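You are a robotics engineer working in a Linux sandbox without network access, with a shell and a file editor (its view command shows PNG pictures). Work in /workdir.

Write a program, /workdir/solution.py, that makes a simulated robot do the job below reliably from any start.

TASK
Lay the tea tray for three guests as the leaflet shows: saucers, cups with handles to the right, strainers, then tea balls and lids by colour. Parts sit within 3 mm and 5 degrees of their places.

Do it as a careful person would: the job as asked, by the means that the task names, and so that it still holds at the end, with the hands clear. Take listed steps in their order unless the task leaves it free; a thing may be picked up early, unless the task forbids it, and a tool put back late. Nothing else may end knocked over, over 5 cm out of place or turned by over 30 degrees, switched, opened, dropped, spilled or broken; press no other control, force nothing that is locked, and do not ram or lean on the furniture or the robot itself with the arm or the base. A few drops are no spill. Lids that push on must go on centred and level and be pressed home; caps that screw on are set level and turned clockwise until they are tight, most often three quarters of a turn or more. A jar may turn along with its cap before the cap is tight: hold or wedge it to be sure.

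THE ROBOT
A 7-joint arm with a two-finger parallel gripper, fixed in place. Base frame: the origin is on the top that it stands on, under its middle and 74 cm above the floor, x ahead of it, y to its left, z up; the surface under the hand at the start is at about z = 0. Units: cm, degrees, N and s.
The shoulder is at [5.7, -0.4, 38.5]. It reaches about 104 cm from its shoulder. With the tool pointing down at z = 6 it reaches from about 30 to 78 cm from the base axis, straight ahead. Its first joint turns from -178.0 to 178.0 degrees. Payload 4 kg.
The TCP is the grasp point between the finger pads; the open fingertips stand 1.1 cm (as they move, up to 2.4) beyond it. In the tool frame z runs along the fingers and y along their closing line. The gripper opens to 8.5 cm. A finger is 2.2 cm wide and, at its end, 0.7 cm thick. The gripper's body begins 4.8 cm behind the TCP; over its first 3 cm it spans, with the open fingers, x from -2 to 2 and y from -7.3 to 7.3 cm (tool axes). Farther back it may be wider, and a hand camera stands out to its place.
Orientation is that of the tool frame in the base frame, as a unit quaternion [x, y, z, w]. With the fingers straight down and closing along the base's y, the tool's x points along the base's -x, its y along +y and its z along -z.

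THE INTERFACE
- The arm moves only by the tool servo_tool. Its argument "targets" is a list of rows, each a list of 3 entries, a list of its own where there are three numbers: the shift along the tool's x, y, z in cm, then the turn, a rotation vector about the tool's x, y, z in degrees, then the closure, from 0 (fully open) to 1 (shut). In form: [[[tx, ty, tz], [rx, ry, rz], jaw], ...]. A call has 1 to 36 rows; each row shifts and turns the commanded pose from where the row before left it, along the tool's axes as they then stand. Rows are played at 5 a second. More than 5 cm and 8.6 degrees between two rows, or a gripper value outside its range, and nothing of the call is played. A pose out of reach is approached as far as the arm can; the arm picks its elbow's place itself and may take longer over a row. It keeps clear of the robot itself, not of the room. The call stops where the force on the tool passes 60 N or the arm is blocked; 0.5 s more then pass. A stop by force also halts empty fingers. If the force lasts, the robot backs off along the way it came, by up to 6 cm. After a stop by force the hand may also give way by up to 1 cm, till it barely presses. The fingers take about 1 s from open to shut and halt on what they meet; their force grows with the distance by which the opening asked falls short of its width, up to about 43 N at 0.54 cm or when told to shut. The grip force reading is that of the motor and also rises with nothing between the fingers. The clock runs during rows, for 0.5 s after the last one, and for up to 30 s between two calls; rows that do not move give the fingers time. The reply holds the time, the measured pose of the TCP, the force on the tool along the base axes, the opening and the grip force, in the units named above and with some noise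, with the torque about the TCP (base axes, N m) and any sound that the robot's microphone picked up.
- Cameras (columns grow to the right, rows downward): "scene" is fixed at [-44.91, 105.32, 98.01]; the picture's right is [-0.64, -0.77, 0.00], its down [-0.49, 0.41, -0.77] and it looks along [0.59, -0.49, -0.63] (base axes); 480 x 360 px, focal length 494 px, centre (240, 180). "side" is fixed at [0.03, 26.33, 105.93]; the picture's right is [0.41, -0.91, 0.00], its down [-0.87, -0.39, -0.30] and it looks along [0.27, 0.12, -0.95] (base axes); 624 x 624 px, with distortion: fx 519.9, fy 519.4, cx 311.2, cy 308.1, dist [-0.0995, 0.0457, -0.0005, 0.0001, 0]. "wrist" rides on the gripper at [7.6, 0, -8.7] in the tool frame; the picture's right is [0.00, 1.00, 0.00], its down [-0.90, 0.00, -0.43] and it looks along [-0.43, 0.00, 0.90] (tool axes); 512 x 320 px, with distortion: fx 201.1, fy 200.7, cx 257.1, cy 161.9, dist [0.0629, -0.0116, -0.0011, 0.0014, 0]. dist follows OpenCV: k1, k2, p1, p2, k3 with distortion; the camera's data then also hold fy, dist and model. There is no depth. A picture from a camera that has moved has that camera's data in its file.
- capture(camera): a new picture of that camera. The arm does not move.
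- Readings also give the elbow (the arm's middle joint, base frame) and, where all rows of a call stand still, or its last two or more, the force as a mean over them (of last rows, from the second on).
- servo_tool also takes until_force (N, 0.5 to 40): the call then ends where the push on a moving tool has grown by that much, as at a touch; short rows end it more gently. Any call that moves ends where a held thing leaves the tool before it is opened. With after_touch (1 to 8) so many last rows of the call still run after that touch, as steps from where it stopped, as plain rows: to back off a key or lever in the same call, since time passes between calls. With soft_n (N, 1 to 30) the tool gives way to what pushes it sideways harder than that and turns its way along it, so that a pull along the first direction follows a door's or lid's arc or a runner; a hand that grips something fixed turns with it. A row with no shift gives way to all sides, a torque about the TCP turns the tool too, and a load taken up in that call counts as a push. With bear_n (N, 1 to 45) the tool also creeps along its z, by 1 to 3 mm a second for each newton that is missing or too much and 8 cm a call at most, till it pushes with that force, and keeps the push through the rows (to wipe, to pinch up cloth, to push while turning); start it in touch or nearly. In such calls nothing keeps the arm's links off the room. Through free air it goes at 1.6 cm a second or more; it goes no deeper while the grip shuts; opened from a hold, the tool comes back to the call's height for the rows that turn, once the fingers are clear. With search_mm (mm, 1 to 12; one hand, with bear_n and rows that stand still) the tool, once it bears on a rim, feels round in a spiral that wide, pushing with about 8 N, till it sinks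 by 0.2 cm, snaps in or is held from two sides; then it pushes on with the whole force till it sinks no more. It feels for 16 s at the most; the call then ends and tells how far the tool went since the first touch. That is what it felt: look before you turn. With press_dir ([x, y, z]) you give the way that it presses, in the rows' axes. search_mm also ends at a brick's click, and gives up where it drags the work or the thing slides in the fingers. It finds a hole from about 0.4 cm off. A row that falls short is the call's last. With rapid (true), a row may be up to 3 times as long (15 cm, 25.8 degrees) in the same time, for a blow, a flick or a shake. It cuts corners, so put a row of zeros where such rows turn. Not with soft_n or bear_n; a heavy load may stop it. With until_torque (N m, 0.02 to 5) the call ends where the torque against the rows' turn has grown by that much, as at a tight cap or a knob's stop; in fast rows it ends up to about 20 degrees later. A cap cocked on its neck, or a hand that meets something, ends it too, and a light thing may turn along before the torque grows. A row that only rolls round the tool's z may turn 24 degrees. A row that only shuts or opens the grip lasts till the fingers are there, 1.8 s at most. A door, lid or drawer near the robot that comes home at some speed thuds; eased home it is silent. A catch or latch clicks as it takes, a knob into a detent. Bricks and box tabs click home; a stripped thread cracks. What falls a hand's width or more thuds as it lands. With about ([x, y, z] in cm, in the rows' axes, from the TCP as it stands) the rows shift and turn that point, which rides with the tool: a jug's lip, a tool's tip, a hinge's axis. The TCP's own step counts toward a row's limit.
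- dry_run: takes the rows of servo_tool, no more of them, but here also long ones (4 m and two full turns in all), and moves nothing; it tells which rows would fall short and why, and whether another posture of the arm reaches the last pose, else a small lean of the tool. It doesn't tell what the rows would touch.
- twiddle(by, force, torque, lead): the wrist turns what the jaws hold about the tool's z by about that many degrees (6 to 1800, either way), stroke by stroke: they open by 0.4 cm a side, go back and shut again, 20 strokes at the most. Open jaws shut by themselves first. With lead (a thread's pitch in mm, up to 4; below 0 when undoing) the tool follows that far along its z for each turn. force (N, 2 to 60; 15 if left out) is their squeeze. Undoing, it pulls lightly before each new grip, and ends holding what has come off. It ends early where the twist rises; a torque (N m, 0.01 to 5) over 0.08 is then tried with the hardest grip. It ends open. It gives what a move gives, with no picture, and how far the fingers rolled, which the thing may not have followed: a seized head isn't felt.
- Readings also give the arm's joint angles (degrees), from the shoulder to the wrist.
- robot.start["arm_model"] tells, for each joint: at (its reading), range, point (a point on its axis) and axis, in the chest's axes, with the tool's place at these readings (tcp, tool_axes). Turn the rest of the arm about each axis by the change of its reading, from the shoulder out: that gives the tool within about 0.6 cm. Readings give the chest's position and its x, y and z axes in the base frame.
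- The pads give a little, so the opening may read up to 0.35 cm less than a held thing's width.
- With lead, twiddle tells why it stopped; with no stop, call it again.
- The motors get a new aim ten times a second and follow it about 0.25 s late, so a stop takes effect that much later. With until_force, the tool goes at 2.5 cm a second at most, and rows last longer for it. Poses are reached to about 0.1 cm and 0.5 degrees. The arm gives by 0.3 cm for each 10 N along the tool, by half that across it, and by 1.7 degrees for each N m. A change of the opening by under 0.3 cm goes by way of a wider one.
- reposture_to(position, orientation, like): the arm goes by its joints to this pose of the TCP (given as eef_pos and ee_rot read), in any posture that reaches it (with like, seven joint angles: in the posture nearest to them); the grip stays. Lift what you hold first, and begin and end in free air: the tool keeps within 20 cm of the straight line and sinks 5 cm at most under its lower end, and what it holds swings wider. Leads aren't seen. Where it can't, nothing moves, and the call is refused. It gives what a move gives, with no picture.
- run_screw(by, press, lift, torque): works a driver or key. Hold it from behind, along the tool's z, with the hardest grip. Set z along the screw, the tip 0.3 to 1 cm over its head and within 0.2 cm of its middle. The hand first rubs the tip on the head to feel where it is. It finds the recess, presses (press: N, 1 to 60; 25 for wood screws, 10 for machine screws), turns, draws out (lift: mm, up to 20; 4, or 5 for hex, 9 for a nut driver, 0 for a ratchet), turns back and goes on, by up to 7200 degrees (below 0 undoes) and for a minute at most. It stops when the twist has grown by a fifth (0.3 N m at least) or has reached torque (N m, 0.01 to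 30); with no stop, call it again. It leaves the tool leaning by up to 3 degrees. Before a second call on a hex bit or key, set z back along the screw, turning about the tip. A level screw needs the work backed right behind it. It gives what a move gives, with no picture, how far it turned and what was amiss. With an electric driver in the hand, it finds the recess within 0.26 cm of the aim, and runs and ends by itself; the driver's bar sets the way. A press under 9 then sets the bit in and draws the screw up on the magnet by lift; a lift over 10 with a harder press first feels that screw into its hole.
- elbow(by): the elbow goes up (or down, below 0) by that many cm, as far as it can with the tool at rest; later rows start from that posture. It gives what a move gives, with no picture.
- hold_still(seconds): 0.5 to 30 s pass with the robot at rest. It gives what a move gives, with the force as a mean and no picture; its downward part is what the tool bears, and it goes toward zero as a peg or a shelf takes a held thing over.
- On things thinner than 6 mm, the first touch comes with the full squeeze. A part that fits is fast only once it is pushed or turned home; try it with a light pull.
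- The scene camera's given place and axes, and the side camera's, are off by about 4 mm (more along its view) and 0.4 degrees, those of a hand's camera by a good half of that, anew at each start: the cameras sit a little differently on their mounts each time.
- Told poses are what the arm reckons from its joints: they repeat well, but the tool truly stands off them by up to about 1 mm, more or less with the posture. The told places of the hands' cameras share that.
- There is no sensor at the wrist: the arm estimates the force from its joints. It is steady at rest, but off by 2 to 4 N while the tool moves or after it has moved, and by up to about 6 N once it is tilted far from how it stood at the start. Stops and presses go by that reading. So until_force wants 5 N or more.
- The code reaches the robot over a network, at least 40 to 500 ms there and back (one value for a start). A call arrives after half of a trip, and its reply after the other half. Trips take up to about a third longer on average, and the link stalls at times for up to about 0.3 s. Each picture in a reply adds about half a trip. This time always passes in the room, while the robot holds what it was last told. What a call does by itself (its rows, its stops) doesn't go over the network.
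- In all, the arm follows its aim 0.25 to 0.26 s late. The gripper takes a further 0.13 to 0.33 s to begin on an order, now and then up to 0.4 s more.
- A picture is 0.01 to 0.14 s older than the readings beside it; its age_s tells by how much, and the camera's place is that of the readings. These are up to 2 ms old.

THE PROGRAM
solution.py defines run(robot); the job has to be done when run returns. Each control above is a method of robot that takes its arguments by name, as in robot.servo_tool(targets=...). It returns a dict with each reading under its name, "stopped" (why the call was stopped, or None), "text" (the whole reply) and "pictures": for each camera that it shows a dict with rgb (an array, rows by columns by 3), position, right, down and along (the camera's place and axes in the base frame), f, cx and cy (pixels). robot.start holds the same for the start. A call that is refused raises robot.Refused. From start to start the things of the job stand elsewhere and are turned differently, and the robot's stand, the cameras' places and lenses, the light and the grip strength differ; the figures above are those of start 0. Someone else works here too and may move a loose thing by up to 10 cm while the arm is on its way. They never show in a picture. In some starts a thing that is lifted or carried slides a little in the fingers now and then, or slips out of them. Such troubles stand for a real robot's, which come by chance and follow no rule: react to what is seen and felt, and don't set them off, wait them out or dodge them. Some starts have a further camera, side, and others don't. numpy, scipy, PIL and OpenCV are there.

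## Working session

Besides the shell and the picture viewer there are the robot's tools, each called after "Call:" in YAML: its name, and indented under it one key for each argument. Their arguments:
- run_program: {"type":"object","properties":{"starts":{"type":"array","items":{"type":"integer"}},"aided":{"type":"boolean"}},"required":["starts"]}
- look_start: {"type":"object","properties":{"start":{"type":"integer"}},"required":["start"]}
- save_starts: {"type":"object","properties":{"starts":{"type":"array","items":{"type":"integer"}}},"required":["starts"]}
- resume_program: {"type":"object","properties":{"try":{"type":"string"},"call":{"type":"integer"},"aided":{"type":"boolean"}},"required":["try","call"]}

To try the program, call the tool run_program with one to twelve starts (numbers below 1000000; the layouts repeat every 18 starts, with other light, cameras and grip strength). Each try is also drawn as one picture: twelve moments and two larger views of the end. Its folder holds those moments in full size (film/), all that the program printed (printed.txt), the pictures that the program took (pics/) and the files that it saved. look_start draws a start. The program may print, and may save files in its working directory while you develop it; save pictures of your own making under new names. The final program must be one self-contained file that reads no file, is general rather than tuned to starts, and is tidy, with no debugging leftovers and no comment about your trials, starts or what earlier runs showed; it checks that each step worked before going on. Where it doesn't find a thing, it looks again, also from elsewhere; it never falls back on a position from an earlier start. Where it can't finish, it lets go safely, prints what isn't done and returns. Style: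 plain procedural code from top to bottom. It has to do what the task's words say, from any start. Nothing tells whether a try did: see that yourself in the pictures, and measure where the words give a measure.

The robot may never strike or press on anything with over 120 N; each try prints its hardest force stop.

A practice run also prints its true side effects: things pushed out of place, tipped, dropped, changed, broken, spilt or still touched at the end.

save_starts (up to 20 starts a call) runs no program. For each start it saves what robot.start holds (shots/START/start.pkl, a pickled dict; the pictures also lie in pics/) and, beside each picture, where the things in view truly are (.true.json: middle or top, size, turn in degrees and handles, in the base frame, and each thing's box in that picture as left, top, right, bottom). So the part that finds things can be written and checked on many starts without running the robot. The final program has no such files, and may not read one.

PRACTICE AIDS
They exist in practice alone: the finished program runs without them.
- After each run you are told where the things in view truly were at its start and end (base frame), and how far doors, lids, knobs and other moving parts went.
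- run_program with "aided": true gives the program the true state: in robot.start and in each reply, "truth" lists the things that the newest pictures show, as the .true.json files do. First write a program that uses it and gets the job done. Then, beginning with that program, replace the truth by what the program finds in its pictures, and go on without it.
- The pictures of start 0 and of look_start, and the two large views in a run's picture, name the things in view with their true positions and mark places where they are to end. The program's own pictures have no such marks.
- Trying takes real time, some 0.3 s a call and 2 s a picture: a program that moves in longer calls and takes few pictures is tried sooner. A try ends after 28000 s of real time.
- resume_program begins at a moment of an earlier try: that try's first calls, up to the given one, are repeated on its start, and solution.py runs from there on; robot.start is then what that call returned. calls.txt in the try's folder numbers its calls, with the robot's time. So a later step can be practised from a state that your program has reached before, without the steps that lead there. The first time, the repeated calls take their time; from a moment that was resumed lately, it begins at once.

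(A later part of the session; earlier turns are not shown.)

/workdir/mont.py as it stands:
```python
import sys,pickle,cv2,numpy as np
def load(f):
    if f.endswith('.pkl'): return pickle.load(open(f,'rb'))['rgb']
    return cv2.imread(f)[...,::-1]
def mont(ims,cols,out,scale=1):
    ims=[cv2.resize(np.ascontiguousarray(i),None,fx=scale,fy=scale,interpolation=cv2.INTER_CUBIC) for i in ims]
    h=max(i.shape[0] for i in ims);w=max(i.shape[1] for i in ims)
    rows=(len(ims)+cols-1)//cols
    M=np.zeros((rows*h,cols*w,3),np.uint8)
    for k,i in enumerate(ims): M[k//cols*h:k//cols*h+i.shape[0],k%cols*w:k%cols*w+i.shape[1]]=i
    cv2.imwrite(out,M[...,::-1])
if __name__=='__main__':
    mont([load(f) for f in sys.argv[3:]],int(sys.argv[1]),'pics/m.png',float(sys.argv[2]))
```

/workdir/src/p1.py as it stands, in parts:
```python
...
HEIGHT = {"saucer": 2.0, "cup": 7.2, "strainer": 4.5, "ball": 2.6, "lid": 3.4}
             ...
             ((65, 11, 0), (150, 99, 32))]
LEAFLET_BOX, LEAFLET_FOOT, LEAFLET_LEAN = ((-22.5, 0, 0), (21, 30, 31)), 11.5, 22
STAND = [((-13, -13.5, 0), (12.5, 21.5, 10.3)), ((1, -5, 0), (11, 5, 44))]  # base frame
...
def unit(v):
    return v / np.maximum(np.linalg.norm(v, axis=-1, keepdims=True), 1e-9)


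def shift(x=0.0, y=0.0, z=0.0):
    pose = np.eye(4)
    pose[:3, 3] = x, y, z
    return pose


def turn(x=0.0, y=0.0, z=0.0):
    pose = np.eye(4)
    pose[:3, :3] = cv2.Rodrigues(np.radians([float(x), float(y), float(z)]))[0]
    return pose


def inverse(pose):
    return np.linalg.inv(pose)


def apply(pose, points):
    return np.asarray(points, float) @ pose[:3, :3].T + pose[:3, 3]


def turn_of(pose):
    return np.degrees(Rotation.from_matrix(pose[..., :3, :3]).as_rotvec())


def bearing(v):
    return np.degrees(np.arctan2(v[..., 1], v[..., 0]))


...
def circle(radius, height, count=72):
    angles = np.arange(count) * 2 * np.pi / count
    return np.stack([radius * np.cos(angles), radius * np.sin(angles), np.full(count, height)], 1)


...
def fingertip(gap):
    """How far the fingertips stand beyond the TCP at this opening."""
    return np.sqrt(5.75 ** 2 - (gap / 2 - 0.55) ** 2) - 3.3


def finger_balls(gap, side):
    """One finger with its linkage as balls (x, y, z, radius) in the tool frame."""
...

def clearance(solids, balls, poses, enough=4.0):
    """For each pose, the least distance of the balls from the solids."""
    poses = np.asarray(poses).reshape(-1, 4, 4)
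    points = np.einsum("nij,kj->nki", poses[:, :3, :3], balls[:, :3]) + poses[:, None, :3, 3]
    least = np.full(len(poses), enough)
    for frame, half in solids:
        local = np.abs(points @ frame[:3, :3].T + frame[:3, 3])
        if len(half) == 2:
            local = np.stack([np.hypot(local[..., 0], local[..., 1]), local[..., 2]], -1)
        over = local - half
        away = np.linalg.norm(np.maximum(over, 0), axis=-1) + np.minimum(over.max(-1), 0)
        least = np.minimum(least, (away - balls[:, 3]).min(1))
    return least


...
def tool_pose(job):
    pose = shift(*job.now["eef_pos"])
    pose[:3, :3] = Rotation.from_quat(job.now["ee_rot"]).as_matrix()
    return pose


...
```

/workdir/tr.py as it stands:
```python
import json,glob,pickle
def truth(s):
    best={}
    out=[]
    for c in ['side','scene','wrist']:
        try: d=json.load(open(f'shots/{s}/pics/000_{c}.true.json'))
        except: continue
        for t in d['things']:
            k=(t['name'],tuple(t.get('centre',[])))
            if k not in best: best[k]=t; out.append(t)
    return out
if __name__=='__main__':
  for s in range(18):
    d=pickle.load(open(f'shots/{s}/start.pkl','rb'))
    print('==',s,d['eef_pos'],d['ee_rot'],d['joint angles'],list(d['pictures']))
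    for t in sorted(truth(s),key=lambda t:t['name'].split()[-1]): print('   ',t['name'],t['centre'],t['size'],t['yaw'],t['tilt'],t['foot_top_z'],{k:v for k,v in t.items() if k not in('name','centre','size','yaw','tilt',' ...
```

View /workdir/pics/m.png

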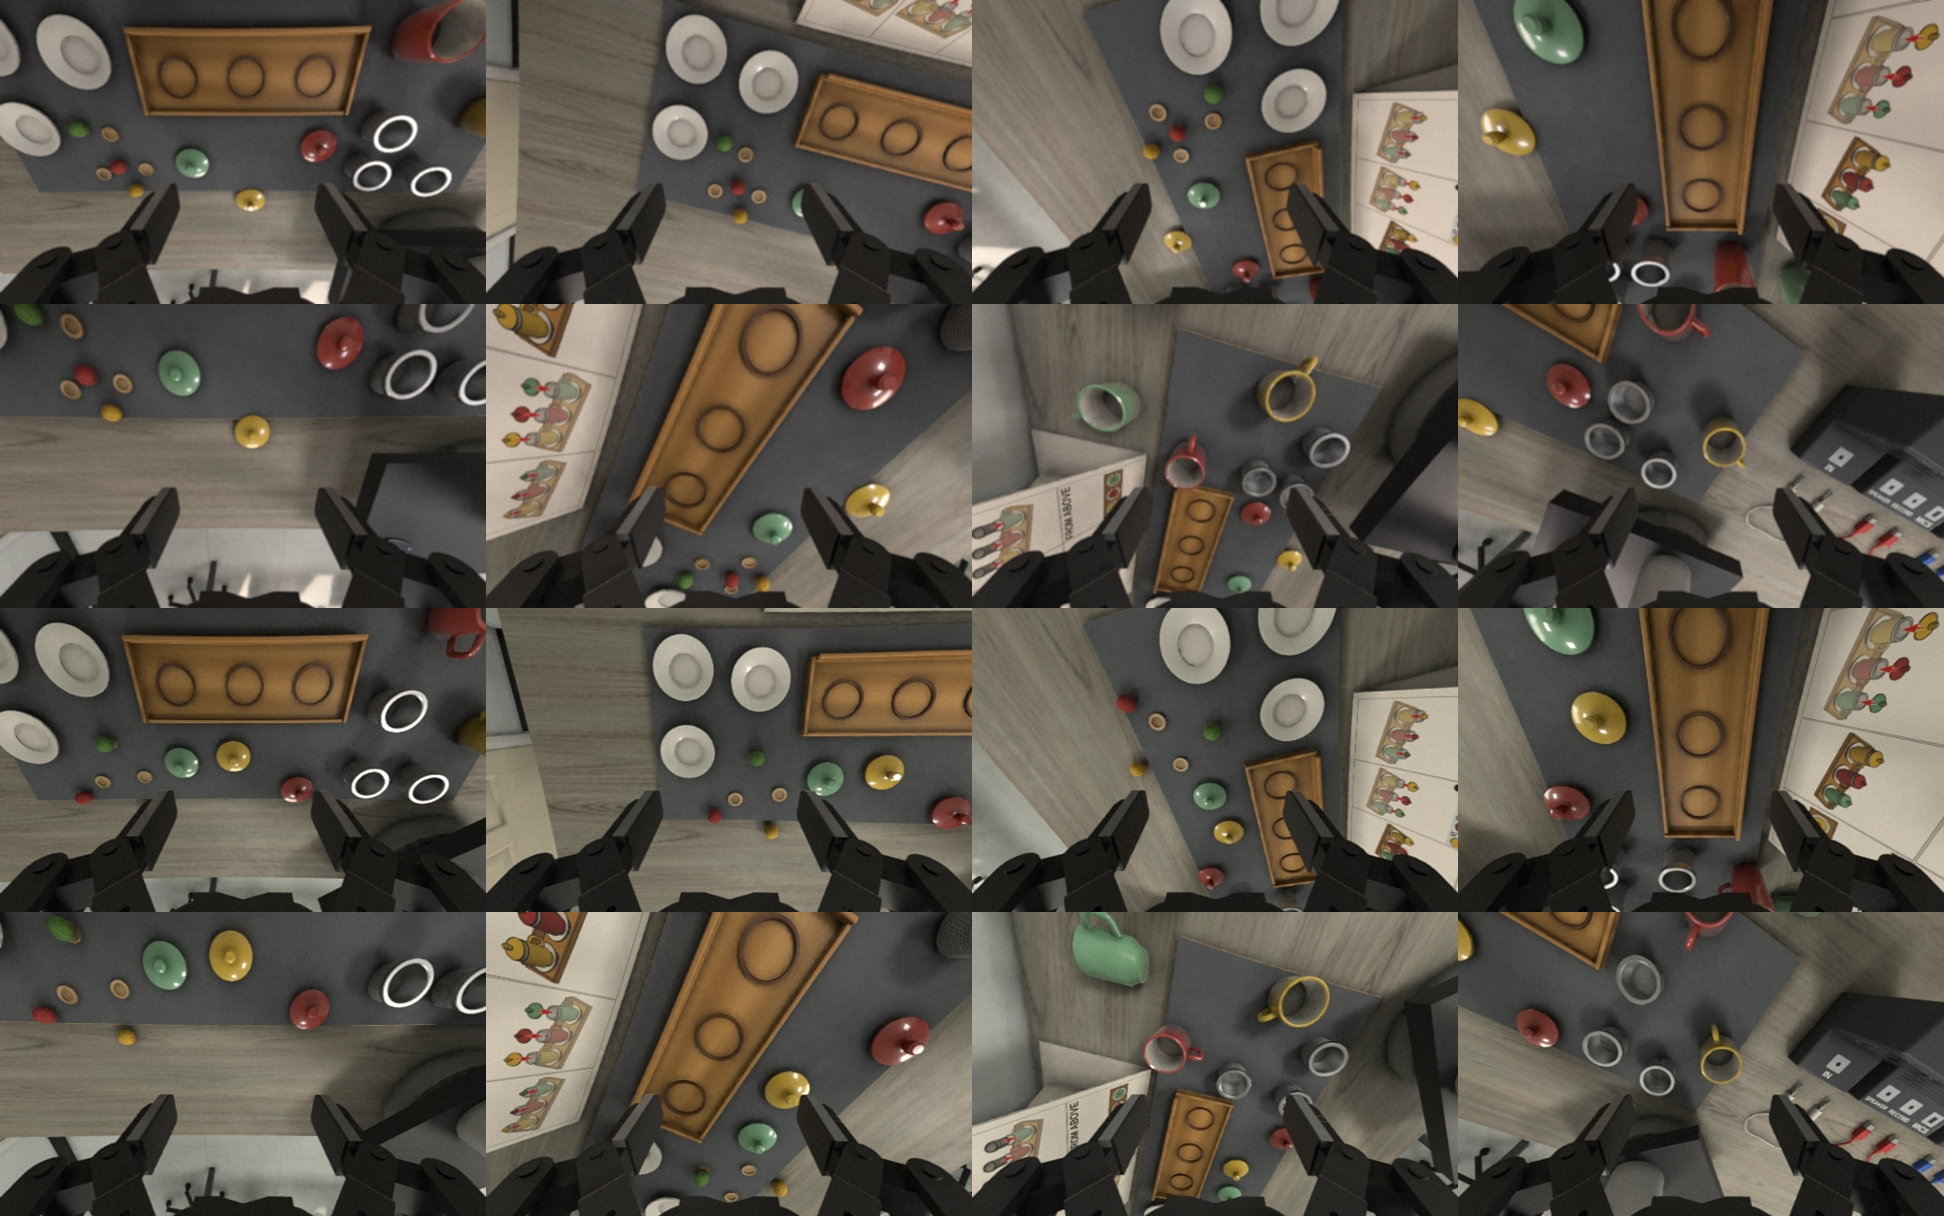

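```bash
cd /workdir; python3 - <<'E'
import re
s=open('src/p1.py').read()
s=s.replace("((-22.5, 0, 0), (21, 30, 31)), 11.5, 22","((-22.5, 0, 0), (21, 30, 31)), 12.0, 27")
s=s.replace('''def clearance(solids, balls, poses, enough=4.0):
    """For each pose, the least distance of the balls from the solids."""
    poses = np.asarray(poses).reshape(-1, 4, 4)
    points = np.einsum("nij,kj->nki", poses[:, :3, :3], balls[:, :3]) + poses[:, None, :3, 3]
    least = np.full(len(poses), enough)
    for frame, half in solids:
        local = np.abs(points @ frame[:3, :3].T + frame[:3, 3])
        if len(half) == 2:
            local = np.stack([np.hypot(local[..., 0], local[..., 1]), local[..., 2]], -1)
        over = local - half
        away = np.linalg.norm(np.maximum(over, 0), axis=-1) + np.minimum(over.max(-1), 0)
        least = np.minimum(least, (away - balls[:, 3]).min(1))
    return least
''','''def distance(solids, points, enough=9.0):
    """How far each point is from the nearest solid, below zero inside one."""
    flat = points.reshape(-1, 3).T.astype(np.float32)
    least = np.full(flat.shape[1], enough, np.float32)
    for frame, half in solids:
        local = np.abs(frame[:3, :3].astype(np.float32) @ flat + frame[:3, 3:].astype(np.float32))
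        if len(half) == 2:
            local = np.stack([np.sqrt(local[0] ** 2 + local[1] ** 2), local[2]])
        over = local - half[:, None].astype(np.float32)
        away = np.sqrt((np.maximum(over, 0) ** 2).sum(0)) + np.minimum(over.max(0), 0)
        least = np.minimum(least, away)
    return least.reshape(points.shape[:-1])


def clearance(solids, balls, poses):
    """For each pose, the least distance of the balls from the solids."""
    poses = np.asarray(poses).reshape(-1, 4, 4)
    points = np.einsum("nij,kj->nki", poses[:, :3, :3], balls[:, :3]) + poses[:, None, :3, 3]
    return (distance(solids, points) - balls[:, 3]).min(1)
''')
open('src/p1.py','w').write(s)
E
cat > src/p2.py <<'E'


# ---------------------------------------------------------------- pictures

def revolved(*profile):
    return np.vstack([circle(r, h) for r, h in profile])


def ball_points(radius, count):
    return revolved(*[(radius * np.cos(a), radius * np.sin(a))
                      for a in np.linspace(-1.5, 1.5, count)])


HANDLE_LINE = [(2.9, 0, 6.0), (4.3, 0, 5.95), (5.08, 0, 5.2), (5.08, 0, 3.4), (4.3, 0, 2.6), (2.9, 0, 2.3)]
# What the camera sees of a part: convex pieces for its outline, and rims (radius, height,
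# +1 if the part lies within that circle, -1 if it lies round it).
PIECES = {"saucer": [revolved((4.4, 1.62), (4.4, 2.0), (2.2, 0.55)), revolved((2.5, 0), (2.5, 0.45))],
          "cup": [revolved((2.1, 0), (3.0, 1.4), (3.0, 7.1), (2.9, 7.2))]
          + [np.vstack([ball_points(0.42, 7)[::4] + end for end in ends])
             for ends in zip(HANDLE_LINE, HANDLE_LINE[1:])],
          "strainer": [revolved((2.9, 3.4), (2.9, 4.45)), revolved((2.55, 0), (2.55, 3.4))],
          "ball": [ball_points(1.3, 21)[::2] + [0, 0, 1.3]],
          "lid": [revolved((3.0, 0.65), (3.0, 1.05), (2.1, 1.6), (0.6, 1.85)),
                  revolved((0.55, 1.85), (0.77, 2.5), (0.77, 3.05), (0.5, 3.4))]}
RIMS = {"cup": [(2.6, 7.2, -1)], "strainer": [(2.3, 4.5, -1), (2.85, 4.5, 1)]}
# Hue range and least strength of each colour, in the plane of log(R / G) and log(G / B).
HUES = {"red": (-25, 30, 0.3), "bamboo": (48, 68, 0.35), "yellow": (68, 95, 0.4),
        "green": (100, 175, 0.17)}
RING_RADIUS, RING_WIDTH, RING_HEIGHT = 2.85, 0.42, 0.8


def chroma(rgb):
    logs = np.log(rgb + 4)
    return logs[..., :2] - logs[..., 1:]


def grey_of(pictures):
    """The colour cast of a camera, from the grey things in its pictures."""
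    rgb = np.vstack([cv2.blur(p["rgb"], (3, 3))[::3, ::3].reshape(-1, 3) for p in pictures]).astype(float)
    tints = chroma(rgb)
    return np.median(tints[(np.linalg.norm(tints, axis=1) < 0.35) & (rgb.mean(1) > 45)], axis=0)


def make_view(picture, grey):
    told = shift(*picture["position"])
    told[:3, :3] = Rotation.from_matrix(
        np.stack([picture["right"], picture["down"], picture["along"]], 1)).as_matrix()
    raw = picture["rgb"].astype(np.float32)
    tint = chroma(cv2.GaussianBlur(raw, (0, 0), 0.9)) - grey
    hue, strength = bearing(tint), np.linalg.norm(tint, axis=-1)
    lit = cv2.blur(raw.max(-1), (3, 3)) > 28
    masks = {name: ((hue > low) & (hue < high) & (strength > least) & lit).astype(np.float32)
             for name, (low, high, least) in HUES.items()}
    return SimpleNamespace(
        told=told, pose=told, rgb=cv2.GaussianBlur(raw, (0, 0), 0.6), masks=masks,
        focal=np.array([picture["f"], picture.get("fy", picture["f"])]),
        centre=np.array([picture["cx"], picture["cy"]]),
        dist=np.array(picture.get("dist", np.zeros(5)), float),
        free=np.pad(np.ones(np.array(raw.shape[:2]) - 4, np.float32), 2))


def project(view, points, pose=None):
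    local = apply(inverse(view.pose if pose is None else pose), points)
    depth = np.maximum(local[..., 2], 1e-3)
    x, y = local[..., 0] / depth, local[..., 1] / depth
    k1, k2, p1, p2, k3 = view.dist
    r2 = np.minimum(x * x + y * y, 3.0)
    gain = 1 + r2 * (k1 + r2 * (k2 + r2 * k3))
    x, y = np.clip(x, -9, 9), np.clip(y, -9, 9)
    bent = np.stack([x * gain + 2 * p1 * x * y + p2 * (r2 + 2 * x * x),
                     y * gain + 2 * p2 * x * y + p1 * (r2 + 2 * y * y)], -1)
    return bent * view.focal + view.centre


def point_at(view, pixel, height):
    """Where the sight line through a pixel meets a level plane."""
    matrix = np.array([[view.focal[0], 0, view.centre[0]], [0, view.focal[1], view.centre[1]], [0, 0, 1]])
    line = cv2.undistortPoints(np.array([[pixel]], float), matrix, view.dist).ravel()
    line = view.pose[:3, :3] @ np.r_[line, 1]
    return view.pose[:3, 3] + line * (height - view.pose[2, 3]) / min(line[2], -0.05)


def sample(image, pixels):
    grid = np.asarray(pixels, np.float32)
    grid = grid[None] if grid.ndim == 2 else grid
    values = cv2.remap(image, grid, None, cv2.INTER_LINEAR, borderMode=cv2.BORDER_CONSTANT)
    return values.reshape(np.shape(pixels)[:-1] + image.shape[2:])


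def mask_fingers(view, tool, gap):
    """Mark the pixels that the hand covers."""
    blocks = [np.array([(x, y, z) for x in (-2, 2) for y in (-3, 3) for z in (-6.2, -7)], float)]
    for side in (-1, 1):
        balls = finger_balls(gap, side)
        pad, links = balls[balls[:, 3] == 0, :3], balls[balls[:, 3] > 0, :3]
        root = pad[pad[:, 2] < pad[:, 2].min() + 0.1]
        knuckle = [(x, side * y, z) for x in (-2, 2)
                   for y, z in ((gap / 2 + 0.2, fingertip(gap) - 4.3), (1.0, -7.0))]
        blocks += [pad, np.vstack([root, knuckle, links + [0.6, side, 0], links - [0.6, 0, 0]])]
    covered = np.zeros(view.free.shape, np.uint8)
    for block in blocks:
        hull = cv2.convexHull(project(view, apply(tool, block)).round().astype(np.int32))
        cv2.fillConvexPoly(covered, hull, 1)
    view.free[cv2.dilate(covered, np.ones((9, 9), np.uint8)) > 0] = 0


def look(job):
    """A new picture from the wrist camera."""
    view = make_view(job.robot.capture(camera="wrist")["pictures"]["wrist"], job.grey)
    view.pose = view.told @ job.mount
    view.tool = tool_pose(job)
    mask_fingers(view, view.tool, job.now["finger_gap"])
    return view


# ---------------------------------------------------------------- fitting shapes to edges

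def normals_of(pixels, ahead):
    along = unit(ahead - pixels)
    return np.stack([along[:, 1], -along[:, 0]], 1)


def rim_points(view, pose, radius, height, side):
    points = circle(radius, height, 60)
    pixels = project(view, apply(pose, points))
    normals = normals_of(np.roll(pixels, 1, 0), np.roll(pixels, -1, 0))
    return points, normals * side * np.sign((normals * (pixels - pixels.mean(0))).sum())


def outline(view, kind, pose):
    """Points on a part's visible edges, in its frame, with normals in the picture that point off it."""
    hulls = []
    for piece in PIECES[kind]:
        pixels = project(view, apply(pose, piece))
        order = cv2.convexHull(pixels.astype(np.float32), returnPoints=False).ravel()
        order = np.r_[order, order[0]]
        hulls.append((piece[order], pixels[order], normals_of(pixels[order[:-1]], pixels[order[1:]])))
    found = []
    for piece, pixels, normals in hulls:
        marks = np.r_[0, np.cumsum(np.linalg.norm(np.diff(pixels, axis=0), axis=1))]
        places = np.linspace(0, marks[-1], int(np.clip(marks[-1] / 2.5, 16, 160)), endpoint=False)
        index = np.minimum(np.searchsorted(marks, places, side="right") - 1, len(normals) - 1)
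        points = np.stack([np.interp(places, marks, piece[:, i]) for i in range(3)], 1)
        probes = project(view, apply(pose, points)) + 1.5 * normals[index]
        free = np.ones(len(points), bool)
        for other, corners, outward in hulls:
            if other is not piece:
                free &= (probes @ outward.T - (corners[:-1] * outward).sum(1)).max(1) > 0.5
        found.append((points[free], normals[index][free]))
    eye = apply(inverse(pose), view.pose[:3, 3])
    for radius, height, side in RIMS.get(kind, []):
        if unit(eye - [0, 0, height])[2] > 0.3:
            found.append(rim_points(view, pose, radius, height, side))
    return np.vstack([p for p, _ in found]), np.vstack([n for _, n in found])


def in_sight(view, points, blockers):
    """Which points are in the picture and hidden by neither the hand nor a solid."""
    seen = sample(view.free, project(view, points)) > 0.99
    if blockers:
        steps = np.r_[0.5:4:0.35, 4:14:0.7][:, None, None]
        rays = points + steps * unit(view.pose[:3, 3] - points)
        seen &= (distance(blockers, rays) > np.minimum(0.08 * steps[..., 0] - 0.05, 0.25)).all(0)
    return seen


def strongest(scores, offsets, reach):
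    """Offset and height of the best peak in each row, nearer ones preferred."""
    inner = scores[:, 1:-1]
    peaks = (inner >= scores[:, :-2]) & (inner >= scores[:, 2:])
    best = (inner * peaks * np.exp(-0.7 * (offsets[1:-1] / reach) ** 2)).argmax(1) + 1
    left, top, right = (scores[np.arange(len(best)), best + k] for k in (-1, 0, 1))
    part = np.clip((left - right) / np.minimum(2 * (left - 2 * top + right), -1e-6), -0.5, 0.5)
    return offsets[best] + part * (offsets[1] - offsets[0]), top * peaks.any(1)


def find_edges(view, part, pixels, normals, reach):
    """How far along each normal the part's edge is, and how clear it is, from 0 to 1."""
    offsets = np.arange(-reach - 0.5, reach + 0.6, 0.5)

    def along(image, extra):
        return sample(image, pixels[:, None] + (offsets + extra)[:, None] * normals[:, None])

    change = along(view.rgb, -0.75) - along(view.rgb, 0.75)
    scores = np.linalg.norm(change, axis=-1)
    if part.colour:
        mask = view.masks[part.colour]
        within = np.maximum(along(mask, -1.0), along(mask, -2.0))
        scores = np.sqrt(scores * 12) * np.clip(within - 0.8 * along(mask, 3.0), 0, 1).round(0)
    elif part.kind == "saucer":
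        scores = np.maximum(change.min(-1), 0) * 1.7
    offset, top = strongest(scores, offsets, reach)
    return offset, np.clip(top / 12, 0, 1)


def solve(residuals, weights, values, spread, scale):
    """Two robust Gauss-Newton steps; `spread` says how far each value may be from zero."""
    for _ in range(2):
        now = residuals(values)
        slopes = np.stack([(residuals(values + 0.01 * e) - now) / 0.01 for e in np.eye(len(values))], 1)
        weight = weights / (1 + (now / scale) ** 2) / (2 * scale) ** 2
        matrix = slopes.T @ (slopes * weight[:, None]) + np.diag(1 / spread ** 2)
        values = values - np.linalg.solve(matrix, slopes.T @ (weight * now) + values / spread ** 2)
    return values


def fit(part, guess, views, spread, reaches=(8, 5, 3, 2), blockers=(), axes=np.eye(4)):
    """The pose near `guess` that puts the part's outline on edges, and how well it does.

    `spread` is how far the pose may shift (cm) and turn (degrees) along `axes`. The score is
    the share of the visible outline that lies on edges; `seen` counts whole outlines in sight.
    """
    frame = axes.copy()
    frame[:3, 3] = apply(guess, [0, 0, HEIGHT[part.kind] / 2])
    within = inverse(frame) @ guess

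    def posed(values):
        return frame @ shift(*values[:3]) @ turn(*values[3:]) @ within

    def matches(reach):
        pose, found, seen = posed(values), [], 0
        for view in views:
            if sample(view.free, project(view, apply(pose, PIECES[part.kind][0][::9]))).max() > 0:
                points, normals = outline(view, part.kind, pose)
                keep = in_sight(view, apply(pose, points), blockers)
                if keep.mean() > 0.2:
                    points, normals, seen = points[keep], normals[keep], seen + keep.mean()
                    pixels = project(view, apply(pose, points))
                    offset, weight = find_edges(view, part, pixels, normals, reach)
                    found.append((view, points, normals, pixels + offset[:, None] * normals, weight))
        return found, seen

    def residuals(trial):
        pose = posed(trial)
        return np.concatenate([((project(view, apply(pose, points)) - edges) * normals).sum(1)
                               for view, points, normals, edges, _ in pairs])

    values, spread = np.zeros(6), np.array(spread, float)
    for reach in reaches:
        pairs, seen = matches(reach)
        if not pairs:
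            return SimpleNamespace(pose=guess, score=0.0, seen=0.0)
        weights = np.concatenate([pair[4] for pair in pairs])
        values = solve(residuals, weights, values, spread, max(0.5, reach / 4))
    score = np.mean(np.minimum(1.5 * weights, 1) * np.exp(-(residuals(values) / 1.3) ** 2))
    return SimpleNamespace(pose=posed(values), score=score, seen=seen)


def ring_matches(view, tray, reach, blockers=()):
    """Points on the tray's three dark rings, their normals, where they show, and how clearly."""
    rims = [rim_points(view, tray @ shift(x), RING_RADIUS, RING_HEIGHT, 1) for x in RING_X]
    points = np.vstack([rim[0] + [x, 0, 0] for rim, x in zip(rims, RING_X)])
    normals = np.vstack([rim[1] for rim in rims])
    world = apply(tray, points)
    pixels = project(view, world)
    size = view.focal[0] / np.maximum(apply(inverse(view.pose), world)[:, 2], 5)
    half = (size * RING_WIDTH / 2)[:, None]
    offsets = np.arange(-reach - 0.5, reach + 0.6, 0.5)
    red = np.ascontiguousarray(view.rgb[..., 0])

    def along(extra):
        return sample(red, pixels[:, None] + (offsets + extra)[..., None] * normals[:, None])

    inner, outer = along(-half - 1) - along(-half + 1), along(half + 1) - along(half - 1)
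    scores = np.sqrt(np.maximum(inner, 0) * np.maximum(outer, 0))
    offset, top = strongest(scores, offsets, reach)
    keep = in_sight(view, world, blockers)
    return points, normals, pixels + offset[:, None] * normals, np.clip(top / 12, 0, 1) * keep, keep


def fit_tray(job, guess, views, spread, reaches, blockers=()):
    """Fit the tray's pose (x, y, z, turn) and, with six more spreads, the camera's seat."""
    def poses(values):
        seat = shift(*values[4:7]) @ turn(*values[7:]) if len(values) > 4 else np.eye(4)
        return guess @ shift(*values[:3]) @ turn(z=values[3]), job.mount @ seat

    def residuals(trial):
        tray, mount = poses(trial)
        return np.concatenate([((project(view, apply(tray, points), view.told @ mount) - edges)
                                * normals).sum(1) for view, (points, normals, edges, *_) in zip(views, pairs)])

    values, spread = np.zeros(len(spread)), np.array(spread, float)
    for reach in reaches:
        tray, mount = poses(values)
        for view in views:
            view.pose = view.told @ mount
        pairs = [ring_matches(view, tray, reach, blockers) for view in views]
        weights = np.concatenate([pair[3] for pair in pairs])
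        values = solve(residuals, weights, values, spread, max(0.5, reach / 4))
    count = sum(pair[4].sum() for pair in pairs)
    score = np.sum(np.minimum(1.5 * weights, 1) * np.exp(-(residuals(values) / 1.3) ** 2)) / max(count, 1)
    tray, mount = poses(values)
    return SimpleNamespace(pose=tray, mount=mount, score=score, seen=count / 60)
E
cat > dev.py <<'E'
import pickle,glob,sys,time,json
exec(''.join(open(f'src/{n}.py').read() for n in ('p1','p2','p3','p4') if glob.glob(f'src/{n}.py')))
from mont import mont
from tr import truth
np.set_printoptions(precision=2,suppress=True,linewidth=170)
def load_views(d,s):
    ps=pickle.load(open(d+'/views.pkl','rb'));g=grey_of(ps);vs=[]
    t=[t for t in truth(s%18) if 'tray' in t['name']][0]
    room=shift(*t['centre'][:2])@turn(z=t['yaw'])
    job=SimpleNamespace(held=None,parts=[],room=room,tray=room@shift(z=0.9),mount=np.eye(4),grey=g)
    for p in ps:
        v=make_view(p,g);v.tool=p['tool'];mask_fingers(v,v.tool,8.5);vs.append(v)
    return job,vs
def crop(view,pts3,size=300,pad=1.25,centre=None,gain=1.4,extra=None):
    uv=project(view,pts3);lo,hi=uv.min(0),uv.max(0);c=(lo+hi)/2;k=size/((hi-lo).max()*pad+6)
    im=cv2.warpAffine(view.rgb,np.array([[k,0,size/2-k*c[0]],[0,k,size/2-k*c[1]]]),(size,size),flags=cv2.INTER_CUBIC)
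    im=np.clip(im*gain,0,255).astype(np.uint8)
    ok=sample(view.free,uv)>0.99
    for p,o in zip(uv,ok): cv2.circle(im,tuple(((p-c)*k+size/2).round().astype(int).tolist()),1,(0,255,255) if o else (255,0,255),-1)
    return im
def show(view,kind,pose,size=300):
    return crop(view,apply(pose,outline(view,kind,pose)[0]),size)
E
cat > t1.py <<'E'
exec(open('dev.py').read())
for s in (0,2):
  for sp,rr,hh in ((10.5,2.85,.8),(10.4,2.85,.8),(10.6,2.85,.8),(10.5,2.8,.8),(10.5,2.9,.8),(10.5,2.75,.8)):
    RING_X=(-sp,0,sp);RING_RADIUS=rr;RING_HEIGHT=hh
    job,vs=load_views(f'runs/007_start{s}',s)
    t0=time.time();r=fit_tray(job,job.tray,vs,[2,2,.1,3,.3,.3,.4,.4,.4,.4],(6,4,3,2,2))
    print(s,sp,rr,round(r.score,3),r.seen,r.pose[:3,3],bearing(r.pose[:3,0]),r.mount[:3,3],turn_of(r.mount),round(time.time()-t0,2))
E
python3 t1.py
```

```text
0 10.5 2.85 0.83 15.916666666666666 [37.77 40.1   0.86] -89.8670338109418 [-0.03  0.23 -0.09] [ 0.17 -0.29 -0.22] 0.09
0 10.4 2.85 0.841 15.916666666666666 [37.76 40.13  0.88] -89.87373032411129 [-0.02  0.21 -0.05] [ 0.12 -0.31 -0.24] 0.09
0 10.6 2.85 0.774 15.916666666666666 [37.79 40.1   0.87] -89.88679557940762 [-0.01  0.28 -0.23] [ 0.25 -0.36 -0.24] 0.09
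0 10.5 2.8 0.873 15.933333333333334 [37.75 40.09  0.88] -89.90155578090966 [-0.08  0.21 -0.06] [ 0.13 -0.2  -0.19] 0.09
0 10.5 2.9 0.735 15.916666666666666 [37.81 40.15  0.87] -89.8995338813195 [ 0.08  0.26 -0.23] [ 0.24 -0.51 -0.29] 0.1
0 10.5 2.75 0.837 15.983333333333333 [37.72 40.08  0.9 ] -89.95094698700899 [-0.12  0.19 -0.03] [ 0.07 -0.1  -0.17] 0.12
2 10.5 2.85 0.815 15.7 [55.08  1.83  0.88] -134.81749963936977 [ 0.2   0.26 -0.16] [ 0.15 -0.26 -0.33] 0.09
2 10.4 2.85 0.839 15.7 [55.08  1.84  0.87] -134.83346460828307 [ 0.19  0.26 -0.1 ] [ 0.15 -0.23 -0.33] 0.09
2 10.6 2.85 0.751 15.7 [55.1   1.83  0.87] -134.88020749329561 [ 0.2   0.29 -0.26] [ 0.2 -0.3 -0.4] 0.12
2 10.5 2.8 0.852 15.7 [55.05  1.83  0.89] -134.91765948052597 [ 0.14  0.24 -0.13] [ 0.12 -0.15 -0.3 ] 0.1
2 10.5 2.9 0.732 15.666666666666666 [55.12  1.82  0.9 ] -134.77801282464733 [ 0.27  0.31 -0.24] [ 0.22 -0.39 -0.4 ] 0.09
2 10.5 2.75 0.823 15.716666666666667 [55.03  1.84  0.9 ] -135.0212128417122 [ 0.1   0.24 -0.14] [ 0.11 -0.06 -0.29] 0.1
```

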